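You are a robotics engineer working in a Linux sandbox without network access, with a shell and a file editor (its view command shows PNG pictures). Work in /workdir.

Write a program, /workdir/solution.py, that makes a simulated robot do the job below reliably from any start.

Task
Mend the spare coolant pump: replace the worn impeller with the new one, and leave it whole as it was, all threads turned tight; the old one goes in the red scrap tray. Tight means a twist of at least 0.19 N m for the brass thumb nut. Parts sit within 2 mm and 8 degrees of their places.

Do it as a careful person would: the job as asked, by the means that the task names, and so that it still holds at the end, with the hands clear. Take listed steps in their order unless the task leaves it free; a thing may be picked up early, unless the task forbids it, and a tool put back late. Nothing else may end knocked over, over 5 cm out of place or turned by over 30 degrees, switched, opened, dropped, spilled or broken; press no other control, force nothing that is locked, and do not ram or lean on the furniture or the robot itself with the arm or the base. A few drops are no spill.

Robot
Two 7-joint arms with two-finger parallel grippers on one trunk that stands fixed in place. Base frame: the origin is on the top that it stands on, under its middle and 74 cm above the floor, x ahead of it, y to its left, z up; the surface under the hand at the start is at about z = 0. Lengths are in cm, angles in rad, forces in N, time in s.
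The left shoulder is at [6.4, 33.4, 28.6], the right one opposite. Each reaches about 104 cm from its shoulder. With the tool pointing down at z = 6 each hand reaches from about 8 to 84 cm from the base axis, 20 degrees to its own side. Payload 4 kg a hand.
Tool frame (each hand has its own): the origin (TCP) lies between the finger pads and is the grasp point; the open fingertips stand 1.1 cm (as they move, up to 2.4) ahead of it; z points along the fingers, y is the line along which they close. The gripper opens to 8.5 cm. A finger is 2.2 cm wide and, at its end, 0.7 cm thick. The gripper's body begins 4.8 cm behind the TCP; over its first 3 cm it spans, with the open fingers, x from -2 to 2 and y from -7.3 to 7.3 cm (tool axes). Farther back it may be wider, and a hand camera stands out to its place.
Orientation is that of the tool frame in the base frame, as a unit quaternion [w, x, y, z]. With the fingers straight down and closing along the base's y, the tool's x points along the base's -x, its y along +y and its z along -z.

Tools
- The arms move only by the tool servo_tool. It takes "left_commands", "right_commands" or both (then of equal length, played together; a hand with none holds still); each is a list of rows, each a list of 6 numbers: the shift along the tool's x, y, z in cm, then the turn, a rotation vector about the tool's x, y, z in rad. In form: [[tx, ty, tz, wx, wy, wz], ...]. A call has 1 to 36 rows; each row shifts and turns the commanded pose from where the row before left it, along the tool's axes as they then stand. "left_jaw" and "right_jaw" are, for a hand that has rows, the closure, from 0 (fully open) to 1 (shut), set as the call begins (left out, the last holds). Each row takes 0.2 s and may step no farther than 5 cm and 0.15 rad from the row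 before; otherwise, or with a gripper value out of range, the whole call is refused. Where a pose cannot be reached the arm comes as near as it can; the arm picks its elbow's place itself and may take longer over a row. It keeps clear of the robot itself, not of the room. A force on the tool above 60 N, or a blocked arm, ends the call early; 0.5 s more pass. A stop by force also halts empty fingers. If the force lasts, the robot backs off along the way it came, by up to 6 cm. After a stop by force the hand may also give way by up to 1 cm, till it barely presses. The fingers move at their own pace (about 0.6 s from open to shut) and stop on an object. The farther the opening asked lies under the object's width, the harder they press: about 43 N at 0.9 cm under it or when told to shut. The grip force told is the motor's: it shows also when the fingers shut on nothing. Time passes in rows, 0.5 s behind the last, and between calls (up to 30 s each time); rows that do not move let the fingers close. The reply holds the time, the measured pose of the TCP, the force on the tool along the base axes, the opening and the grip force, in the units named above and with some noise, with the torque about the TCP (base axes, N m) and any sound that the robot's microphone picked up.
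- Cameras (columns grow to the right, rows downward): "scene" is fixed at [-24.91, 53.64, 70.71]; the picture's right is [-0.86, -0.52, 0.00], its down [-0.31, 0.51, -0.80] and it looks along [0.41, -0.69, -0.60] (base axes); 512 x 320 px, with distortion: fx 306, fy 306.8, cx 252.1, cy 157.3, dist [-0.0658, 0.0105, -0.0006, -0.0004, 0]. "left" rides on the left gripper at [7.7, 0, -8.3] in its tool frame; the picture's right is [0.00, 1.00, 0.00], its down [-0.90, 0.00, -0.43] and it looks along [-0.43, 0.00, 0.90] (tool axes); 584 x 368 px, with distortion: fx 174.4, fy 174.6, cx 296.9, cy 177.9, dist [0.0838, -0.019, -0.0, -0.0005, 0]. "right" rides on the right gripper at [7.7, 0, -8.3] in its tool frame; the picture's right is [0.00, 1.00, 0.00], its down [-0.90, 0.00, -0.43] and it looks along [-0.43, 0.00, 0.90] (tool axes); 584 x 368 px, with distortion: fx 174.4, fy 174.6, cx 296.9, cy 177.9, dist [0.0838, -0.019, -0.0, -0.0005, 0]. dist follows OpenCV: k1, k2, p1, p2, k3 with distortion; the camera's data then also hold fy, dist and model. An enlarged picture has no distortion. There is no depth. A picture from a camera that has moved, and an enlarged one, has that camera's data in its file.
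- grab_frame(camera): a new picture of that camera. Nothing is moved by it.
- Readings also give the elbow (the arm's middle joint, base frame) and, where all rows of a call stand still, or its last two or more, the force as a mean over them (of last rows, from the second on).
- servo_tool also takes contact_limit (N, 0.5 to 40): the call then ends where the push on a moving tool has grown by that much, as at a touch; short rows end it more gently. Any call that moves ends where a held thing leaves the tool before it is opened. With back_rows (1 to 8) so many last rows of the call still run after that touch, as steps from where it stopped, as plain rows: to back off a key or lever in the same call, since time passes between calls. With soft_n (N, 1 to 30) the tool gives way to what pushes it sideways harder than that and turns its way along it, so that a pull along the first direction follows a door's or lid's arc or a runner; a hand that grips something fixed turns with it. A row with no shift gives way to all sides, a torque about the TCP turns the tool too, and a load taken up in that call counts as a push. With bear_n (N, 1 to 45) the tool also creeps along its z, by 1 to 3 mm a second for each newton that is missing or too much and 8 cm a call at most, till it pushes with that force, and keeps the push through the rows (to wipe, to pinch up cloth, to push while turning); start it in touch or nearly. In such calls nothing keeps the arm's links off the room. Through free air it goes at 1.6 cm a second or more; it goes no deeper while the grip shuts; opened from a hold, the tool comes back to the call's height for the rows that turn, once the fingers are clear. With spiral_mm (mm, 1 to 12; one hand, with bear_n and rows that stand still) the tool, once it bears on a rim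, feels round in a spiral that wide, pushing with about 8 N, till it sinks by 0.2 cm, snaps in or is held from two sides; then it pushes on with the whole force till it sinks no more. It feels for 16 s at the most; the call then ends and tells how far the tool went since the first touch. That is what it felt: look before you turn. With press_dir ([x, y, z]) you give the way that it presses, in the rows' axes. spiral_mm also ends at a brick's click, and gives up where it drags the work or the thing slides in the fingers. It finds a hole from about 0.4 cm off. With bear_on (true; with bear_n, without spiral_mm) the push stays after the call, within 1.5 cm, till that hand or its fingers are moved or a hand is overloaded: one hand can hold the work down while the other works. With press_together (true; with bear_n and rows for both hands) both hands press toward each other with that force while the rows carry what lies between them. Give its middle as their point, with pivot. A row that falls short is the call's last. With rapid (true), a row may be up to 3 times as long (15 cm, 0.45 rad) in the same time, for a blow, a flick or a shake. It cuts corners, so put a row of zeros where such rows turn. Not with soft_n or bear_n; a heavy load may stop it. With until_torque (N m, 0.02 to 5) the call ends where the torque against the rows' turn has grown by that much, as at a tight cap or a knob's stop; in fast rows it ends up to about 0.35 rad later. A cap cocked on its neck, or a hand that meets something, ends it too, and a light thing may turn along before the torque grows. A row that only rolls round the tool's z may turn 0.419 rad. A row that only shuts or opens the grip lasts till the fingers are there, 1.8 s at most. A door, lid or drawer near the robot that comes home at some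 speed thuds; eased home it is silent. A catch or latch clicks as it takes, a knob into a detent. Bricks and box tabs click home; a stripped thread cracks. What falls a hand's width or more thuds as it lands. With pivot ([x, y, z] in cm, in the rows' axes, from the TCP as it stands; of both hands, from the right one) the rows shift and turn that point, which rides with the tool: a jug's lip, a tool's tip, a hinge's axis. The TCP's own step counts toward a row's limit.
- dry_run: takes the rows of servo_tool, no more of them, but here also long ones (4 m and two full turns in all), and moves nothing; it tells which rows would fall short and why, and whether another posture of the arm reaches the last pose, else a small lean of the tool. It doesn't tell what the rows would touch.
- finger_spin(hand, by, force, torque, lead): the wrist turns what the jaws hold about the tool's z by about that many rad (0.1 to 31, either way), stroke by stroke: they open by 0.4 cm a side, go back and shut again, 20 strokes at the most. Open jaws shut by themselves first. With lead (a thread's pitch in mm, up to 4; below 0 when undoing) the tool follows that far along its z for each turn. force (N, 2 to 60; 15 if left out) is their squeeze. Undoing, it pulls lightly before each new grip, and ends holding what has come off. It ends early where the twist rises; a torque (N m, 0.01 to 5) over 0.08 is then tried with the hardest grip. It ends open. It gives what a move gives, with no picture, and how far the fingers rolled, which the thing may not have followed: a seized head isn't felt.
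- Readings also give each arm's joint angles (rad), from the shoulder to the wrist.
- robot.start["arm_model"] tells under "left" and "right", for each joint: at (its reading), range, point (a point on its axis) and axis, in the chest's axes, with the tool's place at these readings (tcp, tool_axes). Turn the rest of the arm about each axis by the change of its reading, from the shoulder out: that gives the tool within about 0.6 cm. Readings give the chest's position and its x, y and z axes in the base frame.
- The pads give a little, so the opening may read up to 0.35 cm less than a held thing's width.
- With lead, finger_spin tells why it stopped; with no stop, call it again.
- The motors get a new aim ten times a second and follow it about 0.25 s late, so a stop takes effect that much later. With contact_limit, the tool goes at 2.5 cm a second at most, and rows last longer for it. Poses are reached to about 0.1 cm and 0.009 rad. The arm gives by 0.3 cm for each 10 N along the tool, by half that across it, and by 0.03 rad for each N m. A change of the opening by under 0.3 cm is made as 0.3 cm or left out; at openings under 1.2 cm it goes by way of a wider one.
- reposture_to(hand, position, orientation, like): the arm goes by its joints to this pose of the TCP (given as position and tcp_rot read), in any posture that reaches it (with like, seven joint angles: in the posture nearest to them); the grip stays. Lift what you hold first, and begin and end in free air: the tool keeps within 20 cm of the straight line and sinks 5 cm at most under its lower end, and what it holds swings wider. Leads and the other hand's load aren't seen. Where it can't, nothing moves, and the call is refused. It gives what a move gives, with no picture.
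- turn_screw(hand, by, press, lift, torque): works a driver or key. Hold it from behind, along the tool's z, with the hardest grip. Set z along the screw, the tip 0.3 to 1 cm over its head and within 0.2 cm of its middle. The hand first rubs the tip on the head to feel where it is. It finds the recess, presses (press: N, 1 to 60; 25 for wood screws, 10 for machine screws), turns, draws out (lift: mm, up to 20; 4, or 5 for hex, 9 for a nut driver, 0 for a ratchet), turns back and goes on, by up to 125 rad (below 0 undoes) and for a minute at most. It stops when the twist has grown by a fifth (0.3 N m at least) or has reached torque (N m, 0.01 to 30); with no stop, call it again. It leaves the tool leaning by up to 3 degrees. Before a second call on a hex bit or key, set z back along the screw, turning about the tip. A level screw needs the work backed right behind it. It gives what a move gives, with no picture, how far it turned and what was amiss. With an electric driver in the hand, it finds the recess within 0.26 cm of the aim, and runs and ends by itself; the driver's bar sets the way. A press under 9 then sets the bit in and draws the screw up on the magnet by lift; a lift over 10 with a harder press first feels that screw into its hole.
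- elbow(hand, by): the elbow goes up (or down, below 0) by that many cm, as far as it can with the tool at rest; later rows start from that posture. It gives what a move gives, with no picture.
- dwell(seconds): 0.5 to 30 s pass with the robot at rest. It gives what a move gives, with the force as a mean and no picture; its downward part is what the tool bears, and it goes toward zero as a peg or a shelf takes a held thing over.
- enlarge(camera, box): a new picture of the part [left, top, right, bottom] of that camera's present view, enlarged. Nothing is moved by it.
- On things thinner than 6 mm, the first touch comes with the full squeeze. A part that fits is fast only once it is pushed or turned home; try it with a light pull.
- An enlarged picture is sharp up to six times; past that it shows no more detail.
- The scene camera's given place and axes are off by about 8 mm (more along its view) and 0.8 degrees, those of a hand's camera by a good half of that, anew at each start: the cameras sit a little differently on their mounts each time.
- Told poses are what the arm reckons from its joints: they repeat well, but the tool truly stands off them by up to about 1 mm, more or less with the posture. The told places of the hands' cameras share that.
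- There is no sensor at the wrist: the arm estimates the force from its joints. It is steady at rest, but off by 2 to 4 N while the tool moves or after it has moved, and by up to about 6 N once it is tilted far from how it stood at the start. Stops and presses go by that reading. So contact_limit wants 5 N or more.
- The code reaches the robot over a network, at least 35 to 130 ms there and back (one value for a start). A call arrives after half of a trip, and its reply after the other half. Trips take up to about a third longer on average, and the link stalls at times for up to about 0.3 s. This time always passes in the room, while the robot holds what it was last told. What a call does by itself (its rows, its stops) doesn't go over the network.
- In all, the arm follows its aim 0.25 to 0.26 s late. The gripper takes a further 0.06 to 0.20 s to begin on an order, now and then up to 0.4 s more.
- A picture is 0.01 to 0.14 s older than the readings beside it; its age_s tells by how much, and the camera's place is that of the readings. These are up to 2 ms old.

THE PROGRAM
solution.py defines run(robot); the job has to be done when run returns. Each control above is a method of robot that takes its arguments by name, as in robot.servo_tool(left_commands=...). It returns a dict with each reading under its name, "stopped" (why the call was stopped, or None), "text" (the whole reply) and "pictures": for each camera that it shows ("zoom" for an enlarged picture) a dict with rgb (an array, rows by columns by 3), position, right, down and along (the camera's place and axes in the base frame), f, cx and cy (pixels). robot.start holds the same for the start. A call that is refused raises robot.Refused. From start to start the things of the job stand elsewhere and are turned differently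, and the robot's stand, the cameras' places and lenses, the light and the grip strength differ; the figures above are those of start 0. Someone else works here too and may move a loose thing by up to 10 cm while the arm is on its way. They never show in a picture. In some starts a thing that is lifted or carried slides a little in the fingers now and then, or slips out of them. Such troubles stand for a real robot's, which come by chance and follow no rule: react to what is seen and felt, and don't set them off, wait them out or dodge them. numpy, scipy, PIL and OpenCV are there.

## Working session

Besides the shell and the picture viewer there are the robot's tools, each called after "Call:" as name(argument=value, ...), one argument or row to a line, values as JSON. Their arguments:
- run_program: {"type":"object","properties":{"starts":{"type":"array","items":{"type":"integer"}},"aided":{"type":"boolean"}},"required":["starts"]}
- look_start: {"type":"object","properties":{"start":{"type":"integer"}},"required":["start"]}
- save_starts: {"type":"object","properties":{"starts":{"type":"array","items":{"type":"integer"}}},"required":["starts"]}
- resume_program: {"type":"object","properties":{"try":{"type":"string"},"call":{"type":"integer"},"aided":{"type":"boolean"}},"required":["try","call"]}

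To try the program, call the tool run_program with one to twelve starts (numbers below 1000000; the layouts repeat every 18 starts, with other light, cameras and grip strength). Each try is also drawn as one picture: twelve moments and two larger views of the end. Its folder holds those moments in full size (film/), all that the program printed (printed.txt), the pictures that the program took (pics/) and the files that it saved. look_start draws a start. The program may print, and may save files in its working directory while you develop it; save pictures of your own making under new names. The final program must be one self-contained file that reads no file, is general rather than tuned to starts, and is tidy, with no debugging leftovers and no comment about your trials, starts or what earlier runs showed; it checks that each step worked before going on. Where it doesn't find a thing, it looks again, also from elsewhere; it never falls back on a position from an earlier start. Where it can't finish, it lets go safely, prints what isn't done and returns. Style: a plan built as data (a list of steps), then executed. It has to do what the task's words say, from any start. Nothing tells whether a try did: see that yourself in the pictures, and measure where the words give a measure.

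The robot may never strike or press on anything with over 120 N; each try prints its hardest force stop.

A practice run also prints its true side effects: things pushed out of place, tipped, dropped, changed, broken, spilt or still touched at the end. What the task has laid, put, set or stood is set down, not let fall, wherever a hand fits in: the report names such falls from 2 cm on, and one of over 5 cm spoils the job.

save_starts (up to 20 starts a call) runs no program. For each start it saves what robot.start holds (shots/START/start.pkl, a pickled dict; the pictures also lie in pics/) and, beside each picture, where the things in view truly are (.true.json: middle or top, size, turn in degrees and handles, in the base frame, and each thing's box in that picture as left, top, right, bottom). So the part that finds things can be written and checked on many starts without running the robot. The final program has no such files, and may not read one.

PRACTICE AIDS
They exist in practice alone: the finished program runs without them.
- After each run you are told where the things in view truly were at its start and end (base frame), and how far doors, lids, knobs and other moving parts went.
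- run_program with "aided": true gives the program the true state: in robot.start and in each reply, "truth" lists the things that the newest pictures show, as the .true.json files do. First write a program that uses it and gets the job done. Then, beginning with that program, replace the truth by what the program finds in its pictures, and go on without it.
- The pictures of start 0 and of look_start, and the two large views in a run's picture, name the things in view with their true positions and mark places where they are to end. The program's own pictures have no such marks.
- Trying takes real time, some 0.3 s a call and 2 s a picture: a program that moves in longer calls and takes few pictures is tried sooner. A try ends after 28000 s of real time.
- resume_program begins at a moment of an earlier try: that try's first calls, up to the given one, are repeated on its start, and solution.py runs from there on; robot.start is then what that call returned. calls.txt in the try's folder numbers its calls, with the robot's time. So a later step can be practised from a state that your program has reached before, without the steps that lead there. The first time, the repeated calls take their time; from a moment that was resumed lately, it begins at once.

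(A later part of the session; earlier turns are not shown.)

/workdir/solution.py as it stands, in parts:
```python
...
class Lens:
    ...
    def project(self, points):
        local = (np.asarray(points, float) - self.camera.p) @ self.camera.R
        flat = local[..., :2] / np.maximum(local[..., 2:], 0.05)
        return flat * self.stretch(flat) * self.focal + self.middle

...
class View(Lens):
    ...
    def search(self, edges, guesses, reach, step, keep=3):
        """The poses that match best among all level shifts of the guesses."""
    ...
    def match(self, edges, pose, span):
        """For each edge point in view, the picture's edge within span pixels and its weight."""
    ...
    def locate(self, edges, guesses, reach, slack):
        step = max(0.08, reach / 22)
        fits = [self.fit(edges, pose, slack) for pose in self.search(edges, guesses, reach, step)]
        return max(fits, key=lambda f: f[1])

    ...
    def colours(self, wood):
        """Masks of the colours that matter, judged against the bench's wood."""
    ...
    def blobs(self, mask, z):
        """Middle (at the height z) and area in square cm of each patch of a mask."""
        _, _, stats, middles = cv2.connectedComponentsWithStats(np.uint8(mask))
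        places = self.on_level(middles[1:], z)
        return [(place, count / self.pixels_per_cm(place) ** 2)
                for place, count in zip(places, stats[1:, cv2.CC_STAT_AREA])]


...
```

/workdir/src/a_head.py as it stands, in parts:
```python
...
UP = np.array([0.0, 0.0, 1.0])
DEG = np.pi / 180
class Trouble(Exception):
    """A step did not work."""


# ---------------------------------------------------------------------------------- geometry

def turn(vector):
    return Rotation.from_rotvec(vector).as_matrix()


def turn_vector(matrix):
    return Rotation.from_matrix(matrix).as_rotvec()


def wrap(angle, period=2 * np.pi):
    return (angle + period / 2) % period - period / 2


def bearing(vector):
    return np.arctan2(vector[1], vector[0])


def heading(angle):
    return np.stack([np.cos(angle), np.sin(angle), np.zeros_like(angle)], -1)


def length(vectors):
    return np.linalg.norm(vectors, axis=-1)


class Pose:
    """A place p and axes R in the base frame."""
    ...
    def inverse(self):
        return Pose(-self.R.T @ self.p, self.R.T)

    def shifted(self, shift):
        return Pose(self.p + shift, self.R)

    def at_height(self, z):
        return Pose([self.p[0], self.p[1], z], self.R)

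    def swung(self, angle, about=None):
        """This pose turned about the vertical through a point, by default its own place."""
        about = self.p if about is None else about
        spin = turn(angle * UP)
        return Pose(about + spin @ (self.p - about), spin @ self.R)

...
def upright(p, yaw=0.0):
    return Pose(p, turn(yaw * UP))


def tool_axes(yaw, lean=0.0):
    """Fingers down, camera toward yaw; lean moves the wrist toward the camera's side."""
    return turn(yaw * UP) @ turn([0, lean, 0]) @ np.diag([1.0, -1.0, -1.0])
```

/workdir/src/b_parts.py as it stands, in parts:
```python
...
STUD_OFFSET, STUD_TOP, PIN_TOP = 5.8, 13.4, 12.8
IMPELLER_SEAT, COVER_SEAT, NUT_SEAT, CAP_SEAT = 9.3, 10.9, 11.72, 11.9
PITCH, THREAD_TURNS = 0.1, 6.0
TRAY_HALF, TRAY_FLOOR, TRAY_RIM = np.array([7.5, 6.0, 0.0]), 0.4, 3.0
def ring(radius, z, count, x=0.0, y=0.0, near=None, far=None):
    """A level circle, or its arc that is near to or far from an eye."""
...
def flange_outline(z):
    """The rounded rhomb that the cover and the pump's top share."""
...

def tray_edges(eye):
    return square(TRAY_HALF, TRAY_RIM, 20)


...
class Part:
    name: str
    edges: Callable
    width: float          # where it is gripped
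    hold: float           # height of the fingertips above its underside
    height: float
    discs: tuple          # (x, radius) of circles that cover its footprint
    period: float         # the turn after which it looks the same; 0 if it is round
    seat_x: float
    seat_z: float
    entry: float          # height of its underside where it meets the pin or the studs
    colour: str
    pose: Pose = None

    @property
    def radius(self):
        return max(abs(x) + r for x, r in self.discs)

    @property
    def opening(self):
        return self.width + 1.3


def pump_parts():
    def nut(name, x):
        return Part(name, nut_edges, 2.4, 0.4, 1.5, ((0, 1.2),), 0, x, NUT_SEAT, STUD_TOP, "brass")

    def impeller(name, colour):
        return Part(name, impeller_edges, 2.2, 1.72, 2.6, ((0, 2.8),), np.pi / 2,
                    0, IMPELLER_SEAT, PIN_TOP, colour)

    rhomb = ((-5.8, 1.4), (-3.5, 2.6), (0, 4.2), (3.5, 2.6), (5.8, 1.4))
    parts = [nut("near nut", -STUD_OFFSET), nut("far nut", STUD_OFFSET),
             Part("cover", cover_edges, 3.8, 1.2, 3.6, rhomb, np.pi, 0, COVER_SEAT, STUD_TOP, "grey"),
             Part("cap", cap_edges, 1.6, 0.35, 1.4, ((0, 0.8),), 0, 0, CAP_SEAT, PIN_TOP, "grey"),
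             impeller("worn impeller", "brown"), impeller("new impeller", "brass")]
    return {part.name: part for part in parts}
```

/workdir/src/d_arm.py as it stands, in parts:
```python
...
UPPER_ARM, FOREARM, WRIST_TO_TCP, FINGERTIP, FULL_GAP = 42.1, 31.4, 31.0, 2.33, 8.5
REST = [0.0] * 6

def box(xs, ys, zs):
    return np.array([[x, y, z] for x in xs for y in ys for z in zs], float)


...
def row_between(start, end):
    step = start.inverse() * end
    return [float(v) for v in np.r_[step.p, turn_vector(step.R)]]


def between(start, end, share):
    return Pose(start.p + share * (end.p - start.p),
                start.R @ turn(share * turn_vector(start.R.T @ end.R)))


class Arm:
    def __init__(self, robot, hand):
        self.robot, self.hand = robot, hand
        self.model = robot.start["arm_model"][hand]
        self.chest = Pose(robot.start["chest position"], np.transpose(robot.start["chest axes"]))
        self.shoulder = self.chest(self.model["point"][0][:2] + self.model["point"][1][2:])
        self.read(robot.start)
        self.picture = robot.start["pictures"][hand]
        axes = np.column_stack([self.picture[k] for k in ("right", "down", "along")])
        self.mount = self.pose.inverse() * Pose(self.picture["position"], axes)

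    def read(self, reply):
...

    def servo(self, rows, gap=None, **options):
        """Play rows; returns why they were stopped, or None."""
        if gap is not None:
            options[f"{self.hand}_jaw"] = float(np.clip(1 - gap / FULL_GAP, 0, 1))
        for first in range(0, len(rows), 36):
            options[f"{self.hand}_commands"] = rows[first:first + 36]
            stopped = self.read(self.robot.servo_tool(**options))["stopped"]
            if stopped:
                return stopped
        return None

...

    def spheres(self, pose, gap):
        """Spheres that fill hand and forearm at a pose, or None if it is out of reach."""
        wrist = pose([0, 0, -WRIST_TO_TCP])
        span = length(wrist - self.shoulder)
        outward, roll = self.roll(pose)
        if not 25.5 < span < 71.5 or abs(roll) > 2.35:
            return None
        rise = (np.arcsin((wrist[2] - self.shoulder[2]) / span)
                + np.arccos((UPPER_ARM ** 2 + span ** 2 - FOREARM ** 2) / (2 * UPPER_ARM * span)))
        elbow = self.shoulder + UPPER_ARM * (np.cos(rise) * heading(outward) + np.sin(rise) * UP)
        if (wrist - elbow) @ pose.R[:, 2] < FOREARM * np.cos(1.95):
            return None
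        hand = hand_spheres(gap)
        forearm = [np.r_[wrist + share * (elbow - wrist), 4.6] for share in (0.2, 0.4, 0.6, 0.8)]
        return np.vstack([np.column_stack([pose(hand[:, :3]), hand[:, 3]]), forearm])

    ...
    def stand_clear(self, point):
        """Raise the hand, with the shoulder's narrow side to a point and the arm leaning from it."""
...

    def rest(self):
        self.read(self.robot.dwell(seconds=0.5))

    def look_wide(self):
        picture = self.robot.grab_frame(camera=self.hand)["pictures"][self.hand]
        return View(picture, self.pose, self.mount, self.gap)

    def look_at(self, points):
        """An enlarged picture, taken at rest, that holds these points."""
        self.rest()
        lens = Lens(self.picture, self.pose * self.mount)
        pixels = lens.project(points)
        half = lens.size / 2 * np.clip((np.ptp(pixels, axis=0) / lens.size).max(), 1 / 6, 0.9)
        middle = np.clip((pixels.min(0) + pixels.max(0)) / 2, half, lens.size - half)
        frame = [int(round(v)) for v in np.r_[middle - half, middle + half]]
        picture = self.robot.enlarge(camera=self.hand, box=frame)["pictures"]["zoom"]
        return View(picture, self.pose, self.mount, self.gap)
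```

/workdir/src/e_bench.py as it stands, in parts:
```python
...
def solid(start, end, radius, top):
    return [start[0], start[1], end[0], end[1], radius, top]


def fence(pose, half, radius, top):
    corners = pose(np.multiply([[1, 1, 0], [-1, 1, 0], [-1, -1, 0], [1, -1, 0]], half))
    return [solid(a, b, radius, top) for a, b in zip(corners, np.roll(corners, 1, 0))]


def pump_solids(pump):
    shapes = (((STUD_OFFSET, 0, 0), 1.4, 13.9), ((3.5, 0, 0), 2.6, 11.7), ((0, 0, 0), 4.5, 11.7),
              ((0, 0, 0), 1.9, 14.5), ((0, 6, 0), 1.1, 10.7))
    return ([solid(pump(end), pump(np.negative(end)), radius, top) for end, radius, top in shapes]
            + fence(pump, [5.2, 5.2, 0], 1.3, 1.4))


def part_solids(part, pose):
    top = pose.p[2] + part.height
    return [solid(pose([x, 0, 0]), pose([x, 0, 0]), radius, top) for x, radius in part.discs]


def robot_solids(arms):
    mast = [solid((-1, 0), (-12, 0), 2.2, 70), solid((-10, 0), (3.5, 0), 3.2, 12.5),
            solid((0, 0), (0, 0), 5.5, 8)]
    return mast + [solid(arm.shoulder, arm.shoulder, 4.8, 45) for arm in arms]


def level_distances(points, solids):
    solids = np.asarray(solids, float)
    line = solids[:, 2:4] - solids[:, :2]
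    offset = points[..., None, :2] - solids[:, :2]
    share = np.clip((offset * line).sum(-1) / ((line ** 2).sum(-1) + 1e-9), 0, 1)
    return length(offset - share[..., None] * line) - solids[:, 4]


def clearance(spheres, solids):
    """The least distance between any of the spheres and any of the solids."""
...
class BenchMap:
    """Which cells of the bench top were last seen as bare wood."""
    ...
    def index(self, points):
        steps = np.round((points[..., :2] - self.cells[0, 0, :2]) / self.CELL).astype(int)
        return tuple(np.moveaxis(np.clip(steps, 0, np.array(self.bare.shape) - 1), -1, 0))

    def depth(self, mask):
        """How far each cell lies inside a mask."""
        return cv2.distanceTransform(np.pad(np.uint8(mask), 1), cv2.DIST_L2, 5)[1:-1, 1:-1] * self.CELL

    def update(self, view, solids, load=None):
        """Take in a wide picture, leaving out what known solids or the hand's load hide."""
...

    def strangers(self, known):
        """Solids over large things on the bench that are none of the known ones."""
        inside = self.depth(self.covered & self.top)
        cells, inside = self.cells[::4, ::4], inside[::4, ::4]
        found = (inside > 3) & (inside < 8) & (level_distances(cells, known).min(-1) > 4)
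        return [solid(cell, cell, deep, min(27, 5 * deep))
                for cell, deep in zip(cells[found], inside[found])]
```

Call:
resume_program(
  try="runs/021_start0",
  call=362,
  aided=true,
)

```text
start 0: the program ran to its end; ended at 673 s after 28 calls; force stops 0; side effects: none; picture: runs/023_start0/film.png
truly, at the start (base frame, cm): new impeller middle [15.1, -25.6, 1.3], turned 58.0 degrees; pump cover middle [11.2, -10.0, 12.7], turned -90.0 degrees; brass thumb nut middle [11.2, -4.2, 12.5], turned -90.0 degrees; brass thumb nut middle [11.2, -15.8, 12.5], turned -90.0 degrees; red scrap tray top [9.3, 17.2, 0.4], turned -83.0 degrees; leaflet middle [41.6, -38.2, 13.3], turned -105.0 degrees
truly, at the end (base frame, cm): pump cover middle [11.2, -10.1, 12.7], turned -90.0 degrees; white shaft cap middle [11.2, -10.0, 12.6], turned -78.0 degrees; brass thumb nut middle [11.2, -4.2, 12.4], turned 133.0 degrees; brass thumb nut middle [25.0, -10.1, 0.8], turned 151.0 degrees; worn impeller middle [9.1, 13.6, 1.7], turned 180.0 degrees; red scrap tray top [9.3, 17.2, 0.4], turned -83.0 degrees; red scrap tray middle [9.3, 17.2, 1.5], turned -83.0 degrees
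0.5 [0.09, -0.05, 0.02, 0.07, -0.02, -0.03]
3 [-0.08, -0.12, 0.08, -0.05, 0.04, 0.01]
0.1 p [11.24 -4.12 14.27] yaw -119.7 F [0.4 1.  1.4] tw 0.02 gap 2.4 stopped in row 18 (left hand): the torque grew by the amount asked; the commanded pose is now the measured one
([11.2, -4.2, 12.5], 149.0)
0.15 p [11.19 -4.11 14.29] yaw -86.0 F [-1.5  0.9 -0.3] tw -0.02 gap 2.4 stopped in row 12 (left hand): the torque grew by the amount asked; the commanded pose is now the measured one
([11.2, -4.2, 12.5], -177.0)
0.2 p [11.25 -4.14 14.27] yaw -119.9 F [-0.3  0.3 -0.9] tw 0.13 gap 2.4 
([11.2, -4.2, 12.5], 149.0)
0.25 p [11.25 -4.14 14.27] yaw -133.0 F [-2.1 -0.5  4.2] tw -0.15 gap 2.4 stopped in row 22 (left hand): the torque grew by the amount asked; the commanded pose is now the measured one
([11.2, -4.2, 12.4], 137.0)
0.3 p [11.25 -4.15 14.25] yaw -137.7 F [-0.1 -0.7  0. ] tw -0.13 gap 2.4 stopped in row 20 (left hand): the torque grew by the amount asked; the commanded pose is now the measured one
([11.2, -4.2, 12.4], 133.0)
0.35 p [11.28 -4.16 14.26] yaw -146.5 F [-3.6  3.3  2.2] tw -0.06 gap 2.43 stopped in row 21 (left hand): the torque grew by the amount asked; the commanded pose is now the measured one
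([11.2, -4.2, 12.4], 126.0)
spin p [11.21 -4.14 14.22] yaw -104.8 F [-1.7  2.1  0.3] tw 0.05 gap 3.58 the twist at the wrist rose to the torque asked for
   >> ['fingers rolled: 1.065', 'strokes: 3', 'stopped: the twist at the wrist rose to the torque asked for']
([11.2, -4.2, 12.4], 135.0)
spin p [11.22 -4.17 14.2 ] yaw -106.8 F [-0.2 -0.7  0.4] tw 0.19 gap 3.58 the twist at the wrist rose to the torque asked for
   >> ['fingers rolled: 0.017', 'strokes: 2', 'stopped: the twist at the wrist rose to the torque asked for']
([11.2, -4.2, 12.4], 133.0)
```

```bash
cd /workdir
python3 - <<'E'
s=open('src/d_arm.py').read()
a=s.index('    def servo('); b=s.index('    def spheres')
s=s[:a]+'''    def rest(self):
        """Come to rest in free air."""
        self.read(self.robot.dwell(seconds=0.5))
        self.aim = self.pose

    def move(self, *poses, step=3.5, twist=0.14, gap=None, wait=0, **options):
        """Go through poses, after wait rows at rest; returns why it was stopped, or None."""
        path = [self.aim] * (wait + 1)
        for end in poses:
            start = path[-1]
            whole = row_between(start, end)
            count = int(max(length(whole[:3]) / step, length(whole[3:]) / twist)) + 1
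            path += [between(start, end, (k + 1) / count) for k in range(count)]
        rows = [row_between(a, b) for a, b in zip(path, path[1:])]
        if gap is not None:
            options[f"{self.hand}_jaw"] = float(np.clip(1 - gap / FULL_GAP, 0, 1))
        for first in range(0, len(rows), MOST_ROWS):
            options[f"{self.hand}_commands"] = rows[first:first + MOST_ROWS]
            stopped = self.read(self.robot.servo_tool(**options))["stopped"]
            if stopped:
                self.aim = self.pose
                return stopped
        self.aim = path[-1]
        return None

    def settle(self, pose):
        for _ in range(3):
            self.rest()
            if length(self.pose.p - pose.p) < 0.05:
                break
            self.move(pose)

    def set_gap(self, gap):
        self.move(gap=gap, wait=1)

    def can_follow(self, poses):
        """How many of these poses the arm gets to before it would fall short."""
        rows = [row_between(a, b) for a, b in zip([self.aim, *poses], poses)]
        text = self.robot.dry_run(**{f"{self.hand}_commands": rows})["text"]
        short = re.search(r"fall short: rows? (\\d+)", text)
        return int(short.group(1)) - 1 if short else len(poses)

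    def outward(self, pose):
        return bearing(pose([0, 0, -WRIST_TO_TCP]) - self.shoulder)

    def roll(self, pose):
        """How far the last joint is from the middle of its range."""
        return wrap(pose.yaw - self.outward(pose))

    def sweep(self, corners):
        """Poses along a way, turning so that the last joint never has to pass its stop."""
        way = corners[:1]
        for start, end in zip(corners, corners[1:]):
            swing = self.roll(end) - self.roll(start) + wrap(self.outward(end) - self.outward(start))
            count = int(max(length(end.p - start.p) / 3.4, abs(swing) / 0.13)) + 1
            way += [between(start, end.swung(-swing), share).swung(share * swing)
                    for share in np.arange(1, count + 1) / count]
        return way

'''+s[b:]
s=s.replace('''        outward, roll = self.roll(pose)
        if not 25.5 < span < 71.5 or abs(roll) > 2.35:''','''        if not 25.5 < span < 71.5 or abs(self.roll(pose)) > 2.8:''')
s=s.replace('''        elbow = self.shoulder + UPPER_ARM * (np.cos(rise) * heading(outward) + np.sin(rise) * UP)
''','''        upper_arm = np.cos(rise) * heading(self.outward(pose)) + np.sin(rise) * UP
        elbow = self.shoulder + UPPER_ARM * upper_arm
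''')
s=s.replace('''    def rest(self):
        self.read(self.robot.dwell(seconds=0.5))

''','')
s=s.replace('REST = [0.0] * 6','MOST_ROWS = 36')
s=s.replace('''        self.read(robot.start)
''','''        self.read(robot.start)
        self.aim = self.pose
''')
open('src/d_arm.py','w').write(s)

s=open('src/e_bench.py').read()
a=s.index('def robot_solids'); b=s.index('def level_distances')
s=s[:a]+'''def robot_solids(arms):
    foot = [solid((-10, 0), (3.5, 0), 3.2, 12.5), solid((0, 0), (0, 0), 5.5, 8)]
    mast = [solid((1 - 0.24 * z, 0), (1 - 0.24 * z, 0), 2.2, z + 6) for z in range(10, 70, 8)]
    return foot + mast + [solid(arm.shoulder, arm.shoulder, 4.8, 45) for arm in arms]


'''+s[b:]
a=s.index('    def strangers')
s=s[:a]+'''    def strangers(self, known):
        """Solids over large things on the bench that are none of the known ones."""
        inside = self.depth((self.depth(~(self.covered & self.top)) < 1.2) & self.top)
        cells, inside = self.cells[::4, ::4], inside[::4, ::4]
        found = (inside > 4) & (inside < 8) & (level_distances(cells, known).min(-1) > 6.5)
        return [solid(cell, cell, deep, min(27, 5 * deep))
                for cell, deep in zip(cells[found], inside[found])]
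'''
open('src/e_bench.py','w').write(s)

s=open('src/b_parts.py').read()
s=s.replace('''        return self.width + 1.3
''','''        return self.width + 1.3

    def corners(self, pose, margin):
        x, y = self.radius + margin, max(r for _, r in self.discs) + margin
        return pose(box((-x, x), (-y, y), (0, self.height)))

    def grip(self, yaw, lean=0.0, place=None):
        """The tool's pose for a grip; a leaning hand grips with the lower corners of its pads."""
        axes, aside = tool_axes(yaw, lean), 1.1 * np.sin(lean)
        height = self.hold + (1.1 - abs(aside)) * abs(np.sin(lean))
        place = self.pose.p if place is None else place
        return Pose(place + height * UP - axes @ [aside, 0, FINGERTIP], axes)
''').replace('''    pose: Pose = None
''','''    pose: Pose = None
    lost: bool = True
''')
open('src/b_parts.py','w').write(s)
E
cat > src/f_place.py <<'E'


# --------------------------------------------------------------------------------- workplace

TRAVEL, HOVER = 21.0, 4.0
YAWS = np.arange(-180, 180, 15) * DEG
ON_A_LEVEL = (1, 1, 0.05, 0.003, 0.003, 0.15)


class Workplace:
    """What is known of the bench, and how the working arm moves and looks about over it."""

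    def __init__(self, robot):
        self.arms = [Arm(robot, hand) for hand in ("left", "right")]
        self.arm, self.other = sorted(self.arms, key=lambda arm: abs(arm.pose.p[1]))
        self.parts, self.bench, self.strangers = pump_parts(), BenchMap(), []
        self.pump = self.tray = None
        self.load = self.held = None    # the part in the fingers and its pose in the tool's frame

    def things(self, but=None):
        """Solids of the known things; leaving out a part on the pump leaves out the pump."""
        solids = robot_solids(self.arms)
        if self.pump and not (but is self.pump or but and but.pose.p[2] > 5):
            solids += pump_solids(self.pump)
        if self.tray:
            solids += fence(self.tray, TRAY_HALF - 0.2, 0.3, TRAY_RIM)
        for part in self.parts.values():
            if not part.lost and part not in (but, self.load) and part.pose.p[2] < 5:
                solids += part_solids(part, part.pose)
        return solids

    def room(self, poses, gap, but=None):
        """How far hand, forearm and load stay from everything at these poses."""
        spheres = [self.arm.spheres(pose, gap) for pose in poses]
        if any(s is None for s in spheres):
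            return -np.inf
        for pose in poses if self.load else ():
            spheres += [np.r_[(pose * self.held)([x, 0, r]), r] for x, r in self.load.discs]
        return clearance(np.vstack(spheres), self.things(but) + self.strangers)

    def ranked(self, options, gap, but=None):
        """Of pairs of a tool pose and its cost, the poses that leave room, the best first."""
        costs = {}
        for pose, cost in options:
            room = self.room([pose.shifted(z * UP) for z in (0, 3, 7)], gap, but)
            if room > 0.2:
                costs[pose] = cost + max(0, 2.5 - room) + 3 * max(0, abs(self.arm.roll(pose)) - 2.0)
        return sorted(costs, key=costs.get)

    def ways(self, goal):
        start = self.arm.aim
        if length((start.p - goal.p)[:2]) < 1.5 and length(turn_vector(start.R.T @ goal.R)) < 0.2:
            yield [goal]
        up, down = (pose.at_height(max(pose.p[2], TRAVEL)) for pose in (start, goal))
        hub = Pose([24, 0, max(up.p[2], down.p[2], 28)], tool_axes(0))
        least = min(1.5, self.room([up, down], self.arm.gap) - 0.2)
        for vias in ([], [Pose(up.p, down.R)], [Pose(down.p, up.R)], [hub],
                     [Pose(hub.p, up.R), Pose(hub.p, down.R)], [up.at_height(36), down.at_height(36)]):
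            way = self.arm.sweep([up, *vias, down])
            if self.room(way, self.arm.gap) >= least:
                yield way + [goal]

    def move(self, *poses, **options):
        """Move the arm, and notice if its load is lost on the way."""
        stopped = self.arm.move(*poses, **options)
        self.check_load(stopped)
        return stopped

    def check_load(self, stopped=None):
        if self.load and (self.arm.gap < self.load.width - 0.5 or "left the tool" in (stopped or "")):
            part, self.load = self.load, None
            part.pose, part.lost = self.arm.pose * self.held, True
            raise Trouble(f"the {part.name} slipped out of the fingers")

    def go_above(self, poses, above, gap=None):
        """Travel to a height above the first of the poses that the arm can get to; returns it."""
        for pose in poses[:12]:
            goal = pose.shifted(above * UP)
            for way in self.ways(goal):
                checks = way[:-2:len(way) // 30 + 1] + way[-2:] + [pose]
                if self.arm.can_follow(checks) == len(checks):
                    stopped = self.move(*way, gap=gap)
                    if stopped or length(self.arm.pose.p - goal.p) > 1:
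                        raise Trouble("the arm did not get where it was sent")
                    return pose
        raise OutOfReach("the arm finds no way there")

    def go_to_view(self, place, yaw=0.0):
        """Bring the hand near a place and a yaw, for a look."""
        nearer = np.array([24, 0, place[2]]) - place
        options = [(Pose(place + share * nearer, tool_axes(y)),
                    3 * abs(wrap(y - yaw)) + 0.6 * share * length(nearer))
                   for y in YAWS for share in (0, 0.2, 0.5)]
        self.go_above(self.ranked(options, self.arm.gap), 0)

    def glance(self):
        """A wide picture, which also goes into the map of the bench."""
        view = self.arm.look_wide()
        load = self.load.corners(self.arm.pose * self.held, 0.5) if self.load else None
        self.bench.update(view, self.things(), load)
        return view

    def look_for(self, name, detect, near=None):
        """Look from one place after another until detect finds the thing."""
        side = np.sign(self.other.shoulder[1])
        views = [((24, 8 * side, 42), 0), ((20, 22 * side, 36), 0), ((20, -8 * side, 36), 0),
                 ((14, 8 * side, 40), 2.2 * side), ((22, 36 * side, 36), 1.2 * side)]
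        if near is not None:
            views[:0] = [((near[0], near[1], 27), yaw) for yaw in (0, 2.0 * side)]
        for place, yaw in views:
            with suppress(OutOfReach):
                self.go_to_view(np.array(place, float), yaw)
                found = detect(self.glance())
                if found:
                    return found
        raise Trouble(f"the {name} is nowhere to be seen")

    def patches(self, view, colour, z, least, most):
        """Places of the patches of a colour that have a fitting area."""
        found = view.blobs(view.colours(self.bench.wood)[colour], z)
        return [place for place, area in found if least < area < most and length(place) < 85]

    def detect_pump(self, view):
        for place in sorted(self.patches(view, "green", 7, 6, 150), key=length)[:4]:
            zoom = self.arm.look_at(place + box((-11, 11), (-11, 11), (6,)))
            guesses = [upright(place - 7 * UP, yaw) for yaw in np.arange(0, 180, 3) * DEG]
            fits = [zoom.locate(closed_pump_edges, [rough.swung(a * DEG) for a in range(-4, 5)], 1.0,
                                (1, 1, 1, 0.01, 0.01, 0.05))
                    for rough in zoom.search(pump_outline, guesses, 7, 0.3)]
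            pose, support = max(fits, key=lambda f: f[1])
            if support > 0.6:
                away = bearing(pose.p - self.arm.shoulder)
                return upright(pose.at_height(0).p, away + wrap(pose.yaw - away, np.pi))
        return None

    def detect_tray(self, view):
        for place in self.patches(view, "red", 1.5, 40, 400):
            guesses = [upright(place - 1.5 * UP, yaw) for yaw in np.arange(0, 180, 5) * DEG]
            pose, support = view.locate(tray_edges, guesses, 5, ON_A_LEVEL)
            if support > 0.55:
                return pose
        return None

    def detect_part(self, view, part):
        if part.pose and length((part.pose.p - self.seat(part).p)[:2]) < 3:
            pose = self.inspect(part, self.seat(part))
            if pose:
                return pose
        area = np.pi * part.radius * max(r for _, r in part.discs)
        last = part.pose or self.pump
        places = [place * [1, 1, 0]
                  for place in self.patches(view, part.colour, part.height / 3, 0.4 * area, 2.5 * area)]
        others = [p.pose.p for p in self.parts.values() if p is not part and not p.lost]
        for place in sorted(places, key=lambda place: length(place - last.p))[:5]:
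            if all(length(place - other) > 1.5 for other in others):
                pose = self.inspect(part, upright(place, last.yaw), 2.0, part.period / 2)
                if pose:
                    return pose
        return None

    def inspect(self, part, guess, reach=1.0, swing=0.1):
        """A part's pose from a close look near a guess, or None if it is not there."""
        view = self.arm.look_at(part.corners(guess, reach))
        turns = np.arange(-swing, swing + 0.01, 0.05) if part.period else [0]
        pose, support = view.locate(part.edges, [guess.swung(a) for a in turns], reach, ON_A_LEVEL)
        return upright(pose.at_height(guess.p[2]).p, pose.yaw) if support > 0.55 else None

    def find(self, part):
        if part.lost:
            part.pose = self.look_for(part.name, lambda view: self.detect_part(view, part),
                                      part.pose and part.pose.p)
            part.lost = False

    def seat(self, part):
        return self.pump * Pose([part.seat_x, 0, part.seat_z])

    def calibrate(self):
        """Fit the camera's mount and the pump's place to pictures taken from several sides."""
        side, shots = np.sign(self.other.shoulder[1]), []
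        for x, z, yaw in ((0, 30, 0), (STUD_OFFSET, 20, 0), (0, 19, -0.5), (-STUD_OFFSET, 19, 0),
                          (-STUD_OFFSET, 20, 1.3), (-2, 20, 2.6), (-2, 30, 2.6)):
            self.go_to_view(self.pump([x, 0, z]), side * yaw)
            view = self.arm.look_at(self.pump(box((-8, 8), (-3, 3), (NUT_SEAT, 14.5))))
            pose, support = view.locate(closed_pump_edges, [self.pump], 1.8, (1, 1, 1, 0.01, 0.01, 0.03))
            if support > 0.55:
                shots.append((view, view.match(closed_pump_edges, pose, 2)))
        if len(shots) < 5:
            raise Trouble("too few pictures show the pump")

        def solution(x):
            return (self.arm.mount * Pose(0.4 * x[:3], turn(0.006 * x[3:6])),
                    self.pump * upright([x[6], x[7], 0], 0.03 * x[8]))

        def misfits(x):
            mount, pump = solution(x)
            errors = [x]
            for (view, (points, pixels, normals, weight, _)), play in zip(shots, x[9:].reshape(-1, 6)):
                view.camera = view.tool * Pose(0.04 * play[:3], turn(0.0015 * play[3:])) * mount
                error = ((view.project(pump(points)) - pixels) * normals).sum(1)
                errors.append(1.5 * weight * np.tanh(error / 1.5))
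            return np.concatenate(errors)

        self.arm.mount, self.pump = solution(least_squares(misfits, np.zeros(9 + 6 * len(shots))).x)

    def free_spots(self, part, taken=()):
        """Poses on bare bench where a part can lie, with their costs, the best first."""
        bench, spots = self.bench, []
        cells = bench.cells[::3, ::3].reshape(-1, 3)
        reach = length((cells - self.arm.shoulder)[:, :2])
        cells = cells[(reach > 27) & (reach < 68) & (length(cells - self.pump.p) < 35)]
        free = np.minimum(bench.depth(~bench.covered),
                          level_distances(bench.cells, self.things() + list(taken)).min(-1))
        free = np.where(bench.bare, np.minimum(free, bench.depth(bench.top)), 0)
        tall = [s for s in self.things() + self.strangers if s[5] > 6]
        for yaw in self.pump.yaw + np.arange(0, np.pi if len(part.discs) > 1 else 0.1, np.pi / 6):
            margin = np.min([free[bench.index(cells + x * heading(yaw))] - r for x, r in part.discs], 0)
            costs = (np.maximum(0, 5 - margin) + 0.08 * length(cells - self.pump.p)
                     + 0.5 * np.maximum(0, 9 - level_distances(cells, tall).min(-1)))
            spots += [(upright(cell, yaw), cost) for cell, cost in zip(cells[margin > 1.5], costs[margin > 1.5])]
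        return sorted(spots, key=lambda spot: spot[1])
E
cat > src/g_job.py <<'E'


# --------------------------------------------------------------------------------------- job

TOUCH, PRESS, TIGHT = 8, 20, 0.27


class Job(Workplace):
    """The steps of the repair. Each can be begun again after it has raised Trouble."""

    def survey(self):
        self.pump = self.look_for("pump", self.detect_pump)
        self.arm, self.other = sorted(
            self.arms, key=lambda arm: abs(length((arm.shoulder - self.pump.p)[:2]) - 50))
        self.other.stand_clear(self.pump.p)
        self.tray = self.look_for("scrap tray", self.detect_tray)
        self.find(self.parts["new impeller"])
        self.bench.covered[:] = False
        self.glance()
        self.strangers = self.bench.strangers(self.things())
        self.calibrate()
        for part in self.parts.values():
            if part.lost:
                part.pose, part.lost = self.seat(part), False

    def on_seat(self, part):
        return not part.lost and length(part.pose.p - self.seat(part).p) < 0.8

    def make_way(self, place):
        if length((place - self.other.shoulder)[:2]) < 22:
            self.other.stand_clear(place)

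    def approach(self, part, leans):
        """Hover over a part, following it if it has been moved; returns the pose for the grip."""
        for _ in range(4):
            self.find(part)
            self.make_way(part.pose.p)
            options = [(part.grip(yaw, lean), 0.3 * abs(yaw) + 3 * abs(lean))
                       for yaw in YAWS for lean in leans]
            grip = self.go_above(self.ranked(options, part.opening, part), HOVER, part.opening)
            if self.on_seat(part):
                return grip
            seen = self.inspect(part, part.pose)
            if seen:
                shift, part.pose = seen.p - part.pose.p, seen
                return grip.shifted(shift)
            part.lost = True
        raise Trouble(f"the {part.name} is not where it was seen")

    def lower_round(self, part, grip):
        """Bring the open fingers down on both sides of a part."""
        above = grip.shifted((part.height - part.hold + 0.4) * UP)
        self.move(above)
        self.arm.settle(above)
        if self.move(grip, step=0.4, contact_limit=TOUCH):
            raise Trouble(f"the fingers met something beside the {part.name}")

    def check_grip(self, part):
        if abs(self.arm.gap - part.width) > 0.35:
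            raise Trouble(f"the fingers did not close on the {part.name}")

    def take(self, part, leans=(0,)):
        self.lower_round(part, self.approach(part, leans))
        self.arm.set_gap(0)
        self.check_grip(part)
        self.load, self.held = part, self.arm.pose.inverse() * part.pose
        rise = part.entry + 0.8 - part.pose.p[2] if self.on_seat(part) else 1.0
        self.move(self.arm.aim.shifted(rise * UP), step=0.4)

    def let_go(self):
        part, self.load = self.load, None
        part.pose = self.arm.pose * self.held
        self.arm.set_gap(part.opening)
        self.move(self.arm.aim.shifted(HOVER * UP), step=1.5)

    def set_down(self, goal, level):
        """Lower the load to the tool pose goal until it touches, let go and see where it lies."""
        part = self.load
        self.move(goal.shifted(1.5 * UP), contact_limit=TOUCH)
        self.move(goal.shifted(-0.8 * UP), step=0.2, contact_limit=TOUCH)
        self.let_go()
        seen = self.inspect(part, upright(part.pose.at_height(level).p, part.pose.yaw), 1.5, 0.3)
        part.pose, part.lost = seen or part.pose, not seen

    def lay_aside(self):
        part, cover = self.load, self.parts["cover"]
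        for _ in range(4):
            kept = self.free_spots(cover)[:1] if part is not cover and self.on_seat(cover) else []
            spots = self.free_spots(part, [s for pose, _ in kept for s in part_solids(cover, pose)])
            turns = (0, np.pi) if part is cover else YAWS[::2]
            options = [(pose.swung(a) * self.held.inverse(), cost) for pose, cost in spots[:30] for a in turns]
            options = [(pose, cost + 0.4 * abs(pose.yaw)) for pose, cost in options]
            goal = self.go_above(self.ranked(options, part.opening), 12)
            self.glance()
            footprint = level_distances(self.bench.cells, part_solids(part, goal * self.held)).min(-1) < 1.2
            if (self.bench.covered & footprint).sum() < 4:
                self.move(goal.shifted(HOVER * UP))
                self.set_down(goal, 0)
                return
        raise Trouble(f"there is no free place for the {part.name}")

    def remove(self, part):
        self.find(part)
        if part.pose.p[2] > 5:
            self.take(part)
            self.lay_aside()
            self.find(part)

    def in_tray(self, part):
        return not part.lost and (np.abs(self.tray.inverse()(part.pose.p)) < TRAY_HALF + [-2, -2, 1]).all()

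    def scrap(self, part):
        self.take(part)
        for _ in range(4):
            options = []
            for spot in box((-3, 0, 3), (-1.5, 0, 1.5), (TRAY_FLOOR,)):
                for yaw in YAWS[::2]:
                    for lean in (0, 0.15, 0.3, 0.45):
                        axes = tool_axes(yaw, lean)
                        place = self.tray(spot) + part.radius * np.sin(lean) * UP - axes @ self.held.p
                        options.append((Pose(place, axes), 6 * lean + 0.15 * length(spot) + 0.2 * abs(yaw)))
            goal = self.go_above(self.ranked(options, part.opening), 15)
            before = self.tray
            self.tray = self.detect_tray(self.glance()) or self.look_for("scrap tray", self.detect_tray)
            if length(self.tray.p - before.p) < 0.8 and abs(wrap(self.tray.yaw - before.yaw, np.pi)) < 0.1:
                break
        self.set_down(self.go_above([goal], HOVER + 1), TRAY_FLOOR)
        self.tray = self.look_for("scrap tray", self.detect_tray, self.arm.pose.p)
        self.find(part)
        if not self.in_tray(part):
            raise Trouble(f"the {part.name} is not in the tray")

    def wrist_room(self, nut):
        """The lean and the longest run of yaws at which the hand has room round a nut's stud."""
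        place = self.seat(nut).p
        yaws = bearing(place - self.arm.shoulder) + np.arange(-150, 151, 10) * DEG
        for lean in (0, 0.17, 0.3):
            runs = [[]]
            for yaw in yaws:
                if self.room([nut.grip(yaw, lean, place)], nut.opening, self.pump) > 1.4:
                    runs[-1].append(yaw)
                else:
                    runs.append([])
            run = max(runs, key=len)
            if len(run) > 7:
                return lean, sorted(sorted(run, key=lambda yaw: abs(yaw - yaws.mean()))[:24])
        raise OutOfReach(f"there is no room to turn the {nut.name}")

    def stroke_ends(self, nut, yaws):
        """How far the hand, where it is, can swing clockwise and counterclockwise round a nut."""
        swings = np.array(yaws) - np.mean(yaws) - wrap(self.arm.aim.yaw - np.mean(yaws))
        ends = []
        for way in (swings[swings < 0][::-1], swings[swings > 0]):
            way = np.r_[0, way]
            count = self.arm.can_follow([self.arm.aim.swung(a, self.seat(nut).p) for a in way])
            ends.append(way[-1] if count == len(way) else way[max(count - 2, 0)])
        if ends[1] - ends[0] < 0.6:
            raise OutOfReach(f"there is no room to turn the {nut.name}")
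        return ends

    def swing(self, nut, grip, start, end, shut, pace=0.25, **options):
        """Swing round a nut, open or turning it; grip is the pose at no swing, on the tight nut."""
        seat = self.seat(nut).p
        lead = PITCH / (2 * np.pi) if shut else 0
        top = THREAD_TURNS * PITCH

        def rise(angle):
            return np.clip(nut.pose.p[2] - seat[2] + lead * (angle - start), 0, top)

        angles = np.linspace(start, end, int(abs(end - start) / pace) + 2)[1:]
        stopped = self.move(*[grip.swung(a, seat).shifted(rise(a) * UP) for a in angles], twist=0.4,
                            gap=0 if shut else nut.opening, wait=2, rapid=True, **options)
        middle = (start + end) / 2
        reached = middle + wrap(self.arm.pose.yaw - grip.yaw - middle)
        nut.pose = nut.pose.at_height(seat[2] + rise(reached))
        if shut:
            self.check_grip(nut)
        if stopped and "torque" not in stopped:
            raise Trouble(f"the hand was stopped while turning the {nut.name}")
        return reached, bool(stopped)

    def reach_nut(self, nut):
        """Put the open fingers round a nut on its stud; returns the grip and the stroke's ends."""
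        self.make_way(nut.pose.p)
        lean, yaws = self.wrist_room(nut)
        options = [(nut.grip(yaw, lean), 0.3 * abs(wrap(yaw))) for yaw in yaws[3:-1]]
        grip = self.go_above(self.ranked(options, nut.opening, nut), HOVER, nut.opening)
        self.lower_round(nut, grip)
        return grip.shifted(self.seat(nut).p - nut.pose.p), *self.stroke_ends(nut, yaws)

    def unscrew(self, nut):
        self.find(nut)
        if not self.on_seat(nut):
            return self.remove(nut)
        grip, low, high = self.reach_nut(nut)
        left = 2 * np.pi * (THREAD_TURNS + 0.2 - (nut.pose.p[2] - NUT_SEAT) / PITCH)
        angle = 0
        while left > -2 * np.pi * THREAD_TURNS:
            end = high if left > -low else 0
            self.swing(nut, grip, angle, low, shut=False)
            angle, _ = self.swing(nut, grip, low, end, shut=True)
            left -= end - low
            if end == 0 and self.comes_off(nut):
                self.lay_aside()
                return self.find(nut)
        raise Trouble(f"the {nut.name} does not come off")

    def comes_off(self, nut):
        """Pull lightly at the gripped nut, and lift it off if it is free."""
        start = self.arm.aim
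        self.load, self.held = nut, self.arm.pose.inverse() * nut.pose
        self.move(start.shifted(0.8 * UP), step=0.12, contact_limit=TOUCH)
        if self.arm.pose.p[2] < start.p[2] + 0.4:
            self.load = None
            self.move(start)
            return False
        self.move(start.shifted(2 * UP), step=0.4)
        return True

    def measure_load(self):
        """See exactly how the load sits in the fingers."""
        part = self.load
        view = self.arm.look_at(part.corners(self.arm.pose * self.held, 0.4))
        self.check_load()
        guess = self.arm.pose * self.held
        pose, support = view.locate(part.edges, [guess], 0.25, (0.2, 0.2, 0.04, 0.005, 0.005, 0.05))
        if support < 0.6:
            raise Trouble(f"the {part.name} has shifted in the fingers")
        self.held = self.arm.pose.inverse() * pose

    def insert(self, part, depth, yaws=YAWS):
        """Bring the load over its pin or studs and down until its underside is at depth."""
        self.make_way(self.seat(part).p)
        entry = self.seat(part).at_height(part.entry + 0.3)
        if part.period:
            turns = [0] if len(part.discs) > 1 else np.arange(4) * part.period
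        else:
            turns = np.array(yaws) - (entry * self.held.inverse()).yaw
        options = [entry.swung(a) * self.held.inverse() for a in turns]
        options = [(pose, 0.3 * abs(pose.yaw)) for pose in options]
        entry = self.go_above(self.ranked(options, part.opening, self.pump), 1.5) * self.held
        self.measure_load()
        above = entry * self.held.inverse()
        self.move(above)
        self.arm.settle(above)
        goal = above.shifted((depth - entry.p[2]) * UP)
        self.move(goal.shifted(-0.3 * UP), step=0.15, contact_limit=TOUCH)
        if self.arm.pose.p[2] > goal.p[2] + 0.25:
            self.move(wait=3, bear_n=12, spiral_mm=3, press_dir=(-UP @ self.arm.pose.R).tolist())
            self.arm.aim = self.arm.pose.shifted(-0.3 * UP)
        if self.arm.pose.p[2] > goal.p[2] + 0.25:
            raise Trouble(f"the {part.name} does not go down")

    def bring_near(self, part):
        """Move a part that only a leaning hand can grip to where an upright one can."""
        try:
            self.approach(part, (0,))
        except OutOfReach:
            self.take(part, np.arange(-60, 41, 10) * DEG)
            self.lay_aside()

    def fit(self, part):
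        self.find(part)
        if not self.on_seat(part):
            self.bring_near(part)
            self.take(part)
            self.insert(part, part.seat_z)
            self.let_go()

    def press_home(self, part):
        """Push on a part with shut fingertips."""
        options = [(part.grip(yaw, 0, self.seat(part).p), 0.3 * abs(yaw)) for yaw in YAWS]
        grip = self.go_above(self.ranked(options, 0, self.pump), HOVER, 0)
        top = grip.shifted((part.height - part.hold) * UP)
        self.move(top.shifted(0.8 * UP), wait=2)
        self.move(top.shifted(-1.0 * UP), step=0.1, contact_limit=PRESS + 5)
        proud = self.arm.pose.p[2] - top.p[2]
        self.move(grip.shifted(HOVER * UP))
        if abs(proud) > 0.25:
            raise Trouble(f"the {part.name} is not home")

    def screw_on(self, nut):
        self.find(nut)
        if not self.on_seat(nut):
            lean, yaws = self.wrist_room(nut)
            self.bring_near(nut)
            self.take(nut, (lean,))
            self.insert(nut, NUT_SEAT + THREAD_TURNS * PITCH, yaws[3:-1])
            self.let_go()
            nut.pose = self.seat(nut).shifted(THREAD_TURNS * PITCH * UP)
        grip, low, high = self.reach_nut(nut)
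        angle, turned, stops = 0, 0, 0
        while stops < 2:
            if turned > 2 * np.pi * (THREAD_TURNS + 3):
                raise Trouble(f"the {nut.name} does not get tight")
            start = min(high, angle + 1.5) if stops else high
            self.swing(nut, grip, angle, start, shut=False)
            angle, stopped = self.swing(nut, grip, start, max(low, start - 1.2) if stops else low,
                                        shut=True, pace=0.08 if stops else 0.25, until_torque=TIGHT)
            turned += start - angle
            stops = stops + 1 if stopped else 0
            if stopped:
                self.arm.set_gap(nut.opening)
        self.move(self.arm.aim.shifted(HOVER * UP), step=1.5)

    def check_pump(self):
        self.arm.set_gap(FULL_GAP)
        self.go_to_view(self.pump([0, 0, TRAVEL]))
        for name in ("near nut", "far nut", "cover"):
            part = self.parts[name]
            seen = self.inspect(part, self.seat(part), 0.5)
            if not seen or length(seen.p - self.seat(part).p) > 0.2:
                raise Trouble(f"the {name} is not on its seat")

    def stand_back(self):
        self.go_to_view(np.array([26.0, 0.0, 36.0]))

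    def recover(self):
        """Get the hand free and empty after a step has gone wrong."""
        if not self.load and self.arm.gap < 4:
            self.arm.set_gap(self.arm.gap + 1.3)
        self.move(self.arm.aim.shifted(5 * UP), step=0.5)
        self.arm.rest()
        if self.load:
            self.lay_aside()
E
cat > src/h_plan.py <<'E'


# -------------------------------------------------------------------------------------- plan

ATTEMPTS = 5
PLAN = [
    ("find the pump, the tray and the new impeller", Job.survey),
    ("unscrew the near nut", Job.unscrew, "near nut"),
    ("unscrew the far nut", Job.unscrew, "far nut"),
    ("lift off the cover", Job.remove, "cover"),
    ("pull off the shaft cap", Job.remove, "cap"),
    ("put the worn impeller in the scrap tray", Job.scrap, "worn impeller"),
    ("fit the new impeller", Job.fit, "new impeller"),
    ("put on the shaft cap", Job.fit, "cap"),
    ("press the shaft cap home", Job.press_home, "cap"),
    ("put on the cover", Job.fit, "cover"),
    ("screw the far nut tight", Job.screw_on, "far nut"),
    ("screw the near nut tight", Job.screw_on, "near nut"),
    ("check the closed pump", Job.check_pump),
    ("take the hand clear", Job.stand_back),
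]


def carry_out(job, title, action, *names):
    """Try one step until it has worked; returns whether it has."""
    for _ in range(ATTEMPTS):
        try:
            action(job, *(job.parts[name] for name in names))
            return True
        except (Trouble, job.arm.robot.Refused) as trouble:
            print(f"{title}: {trouble}")
            with suppress(Trouble, job.arm.robot.Refused):
                job.recover()
    return False


def run(robot):
    job = Job(robot)
    for done, step in enumerate(PLAN):
        if not carry_out(job, *step):
            print("Not done: " + "; ".join(title for title, *_ in PLAN[done:]))
            return
    print("The pump is mended.")
E
python3 - <<'E'
s=open('/workdir/src/a_head.py').read()
s=s.replace('''    """A step did not work."""
''','''    """A step did not work."""


class OutOfReach(Trouble):
    """The arm has no clear way to a place."""
''')
open('/workdir/src/a_head.py','w').write(s)
s=open('/workdir/src/b_parts.py').read()
s=s.replace('''def tray_edges''','''def pump_outline(eye):
    nuts = [ring(1.17, NUT_SEAT + 1.49, 24, x) for x in (-STUD_OFFSET, STUD_OFFSET)]
    return np.vstack([flange_outline(COVER_SEAT + 0.77)] + nuts)


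def tray_edges''')
open('/workdir/src/b_parts.py','w').write(s)
E
cat > dev/wrap.py <<'E'

# ======== dev wrapper (not part of the final program)
import pickle, base64, zlib, traceback, time
np.set_printoptions(precision=2, suppress=True, linewidth=200)
LOG=[]
def log(*a): LOG.append(' '.join(str(x) for x in a))
def ps(p): return 'None' if p is None else f'{p.p} y{p.yaw/DEG:.1f} t{min(p.tilt,np.pi-p.tilt)/DEG:.1f}'
class Shim:
    def __init__(s, robot, start, n=0):
        s._r=robot; s.start=start; s.Refused=robot.Refused; s.truth=[]; s.n=n; s.t=0; s.pics=[]; s.job=None
    def __getattr__(s,n):
        f=getattr(s._r,n)
        def g(**k):
            try: r=f(**k)
            except s.Refused as e:
                s.n+=1; log(f'  #{s.n} {n} REFUSED',str(e)[:200]); raise
            s.n+=1; s.t=r.get('clock',s.t); h=k.get('hand') or ('left' if 'left_commands' in k else 'right' if 'right_commands' in k else s.job.arm.hand)
            if r.get('truth'): s.truth=r['truth']
            if n=='dry_run':
                if 'fall short' in r['text']: log(f'  #{s.n} dry',len(k[h+'_commands']),r['text'][-170:])
            elif n in('enlarge','grab_frame'):
                A=s.job.arm; s.pics.append((s.n,n,A.pose.p,A.pose.R,A.mount.p,A.mount.R,A.gap,s.truth)); log(f'  #{s.n} {n} pic{len(s.pics)-1}')
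            elif n!='dwell':
                w,x,y,z=r[h+'_tcp_rot']; P=Pose(r[h+'_position'],Rotation.from_quat([x,y,z,w]).as_matrix())
                ex=[l[:110] for l in r['text'].split('\n') if not l.startswith(('left','right','chest','clock'))]
                log(f'  #{s.n} t{s.t} {n[:5]} {h[0]}',len(k.get(h+'_commands',[])),ps(P),'F',np.array(r[h+'_ft_force']),'g',r[h+'_finger_gap'],round(r[h+'_finger_force']),'e%.0f'%r[h+'_elbow'][2],ex or '')
            return r
        return g
TN={'near nut':'brass thumb nut','far nut':'brass thumb nut','cover':'pump cover','cap':'white shaft cap'}
def tr(job,name): return [(t.get('centre',t.get('top')),t['yaw'],t.get('tilt')) for t in job.arm.robot.truth if t['name']==TN.get(name,name)]
def after(cls,name,fn):
    f=getattr(cls,name)
    def g(s,*a,**k):
        r=f(s,*a,**k); fn(s,r,*a); return r
    setattr(cls,name,g)
after(View,'locate',lambda s,r,e,g,*a:log('    locate',getattr(e,'__name__','?'),ps(r[0]),'sup %.2f'%r[1],'d',r[0].p-g[0].p))
after(Workplace,'inspect',lambda s,r,p,*a:log('    inspect',p.name,ps(r),'true',tr(s,p.name)))
after(Job,'measure_load',lambda s,r:log('    held',ps(s.held),'true',tr(s,s.load.name)))
after(Workplace,'calibrate',lambda s,r:log('    calib',ps(s.pump),s.arm.mount.p,'true',tr(s,'cover'),'strangers',len(s.strangers)))
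_print=print
def print(*a): _print(*a); log('!!',*a)
def freeze(job,k):
    R=job.arm.robot
    def enc(v):
        if isinstance(v,Pose): return ('Pose',v.p,v.R)
        return v
    st={k_:v for k_,v in R.start.items() if k_!='pictures'}; st['pictures']={c:dict(p,rgb=np.zeros_like(p['rgb'])) for c,p in R.start['pictures'].items()}
    D=lambda o,skip:{a:enc(v) for a,v in vars(o).items() if a not in skip}
    return zlib.compress(pickle.dumps(dict(k=k,n=R.n,start=st,hand=job.arm.hand,arms=[D(a,('robot','picture')) for a in job.arms],bench=D(job.bench,('cells',)),
        parts={n:dict(pose=enc(p.pose),lost=p.lost) for n,p in job.parts.items()},job=D(job,('arms','arm','other','parts','bench','load','robot')))))
def run(robot):
    k0=0
    if RESUME:
        S=pickle.loads(zlib.decompress(base64.b64decode(RESUME))); R=Shim(robot,S['start'],S['n']); job=Job(R); k0=S['k']
        def put(o,d):
            for a,v in d.items(): setattr(o,a,Pose(*v[1:]) if isinstance(v,tuple) and v and isinstance(v[0],str) and v[0]=='Pose' else v)
        for a,d in zip(job.arms,S['arms']): put(a,d)
        job.arm,job.other=sorted(job.arms,key=lambda a:a.hand!=S['hand']); put(job.bench,S['bench']); put(job,S['job'])
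        for n,d in S['parts'].items(): put(job.parts[n],d)
    else:
        R=Shim(robot,robot.start); job=Job(R)
    R.job=job
    try:
        if 'prelude' in globals(): prelude(job)
        for k in range(k0,min(STOP,len(PLAN))):
            open(f'state{k}.bin','wb').write(freeze(job,k)); log(f'== step {k} {PLAN[k][0]} at call {R.n} t {R.t} cpu {time.process_time():.0f}')
            if not carry_out(job,*PLAN[k]): print('GAVE UP at',k); break
        else:
            open(f'state{STOP}.bin','wb').write(freeze(job,STOP)); print('done')
    except Exception: print(traceback.format_exc()[-600:])
    open('log.txt','w').write('\n'.join(LOG)+'\n'); pickle.dump(R.pics,open('pics.pkl','wb'))
E
cat > dev/build.py <<'E'
"""build.py final | dev [stop] | resume RUN STEP [stop] [prelude.py]"""
import sys,glob,base64,pickle,zlib
src=''.join(open(f).read() for f in sorted(glob.glob('/workdir/src/*.py')))
a=sys.argv[1:]
pre=''.join(open(x).read() for x in a if x.endswith('.py')); a=[x for x in a if not x.endswith('.py')]
if a[0]=='dev': src+=f'\nRESUME=None;STOP={a[1] if len(a)>1 else 99}\n'+open('/workdir/dev/wrap.py').read()+pre
if a[0]=='resume':
    b=open(glob.glob(f'/workdir/runs/{a[1]}/**/state{a[2]}.bin',recursive=True)[0],'rb').read()
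    print('call',pickle.loads(zlib.decompress(b))['n'])
    src+=f'\nRESUME={base64.b64encode(b)!r};STOP={a[3] if len(a)>3 else 99}\n'+open('/workdir/dev/wrap.py').read()+pre
compile(src,'solution.py','exec'); open('/workdir/solution.py','w').write(src)
E
python3 dev/build.py dev 2; nproc
```

```text
2
```

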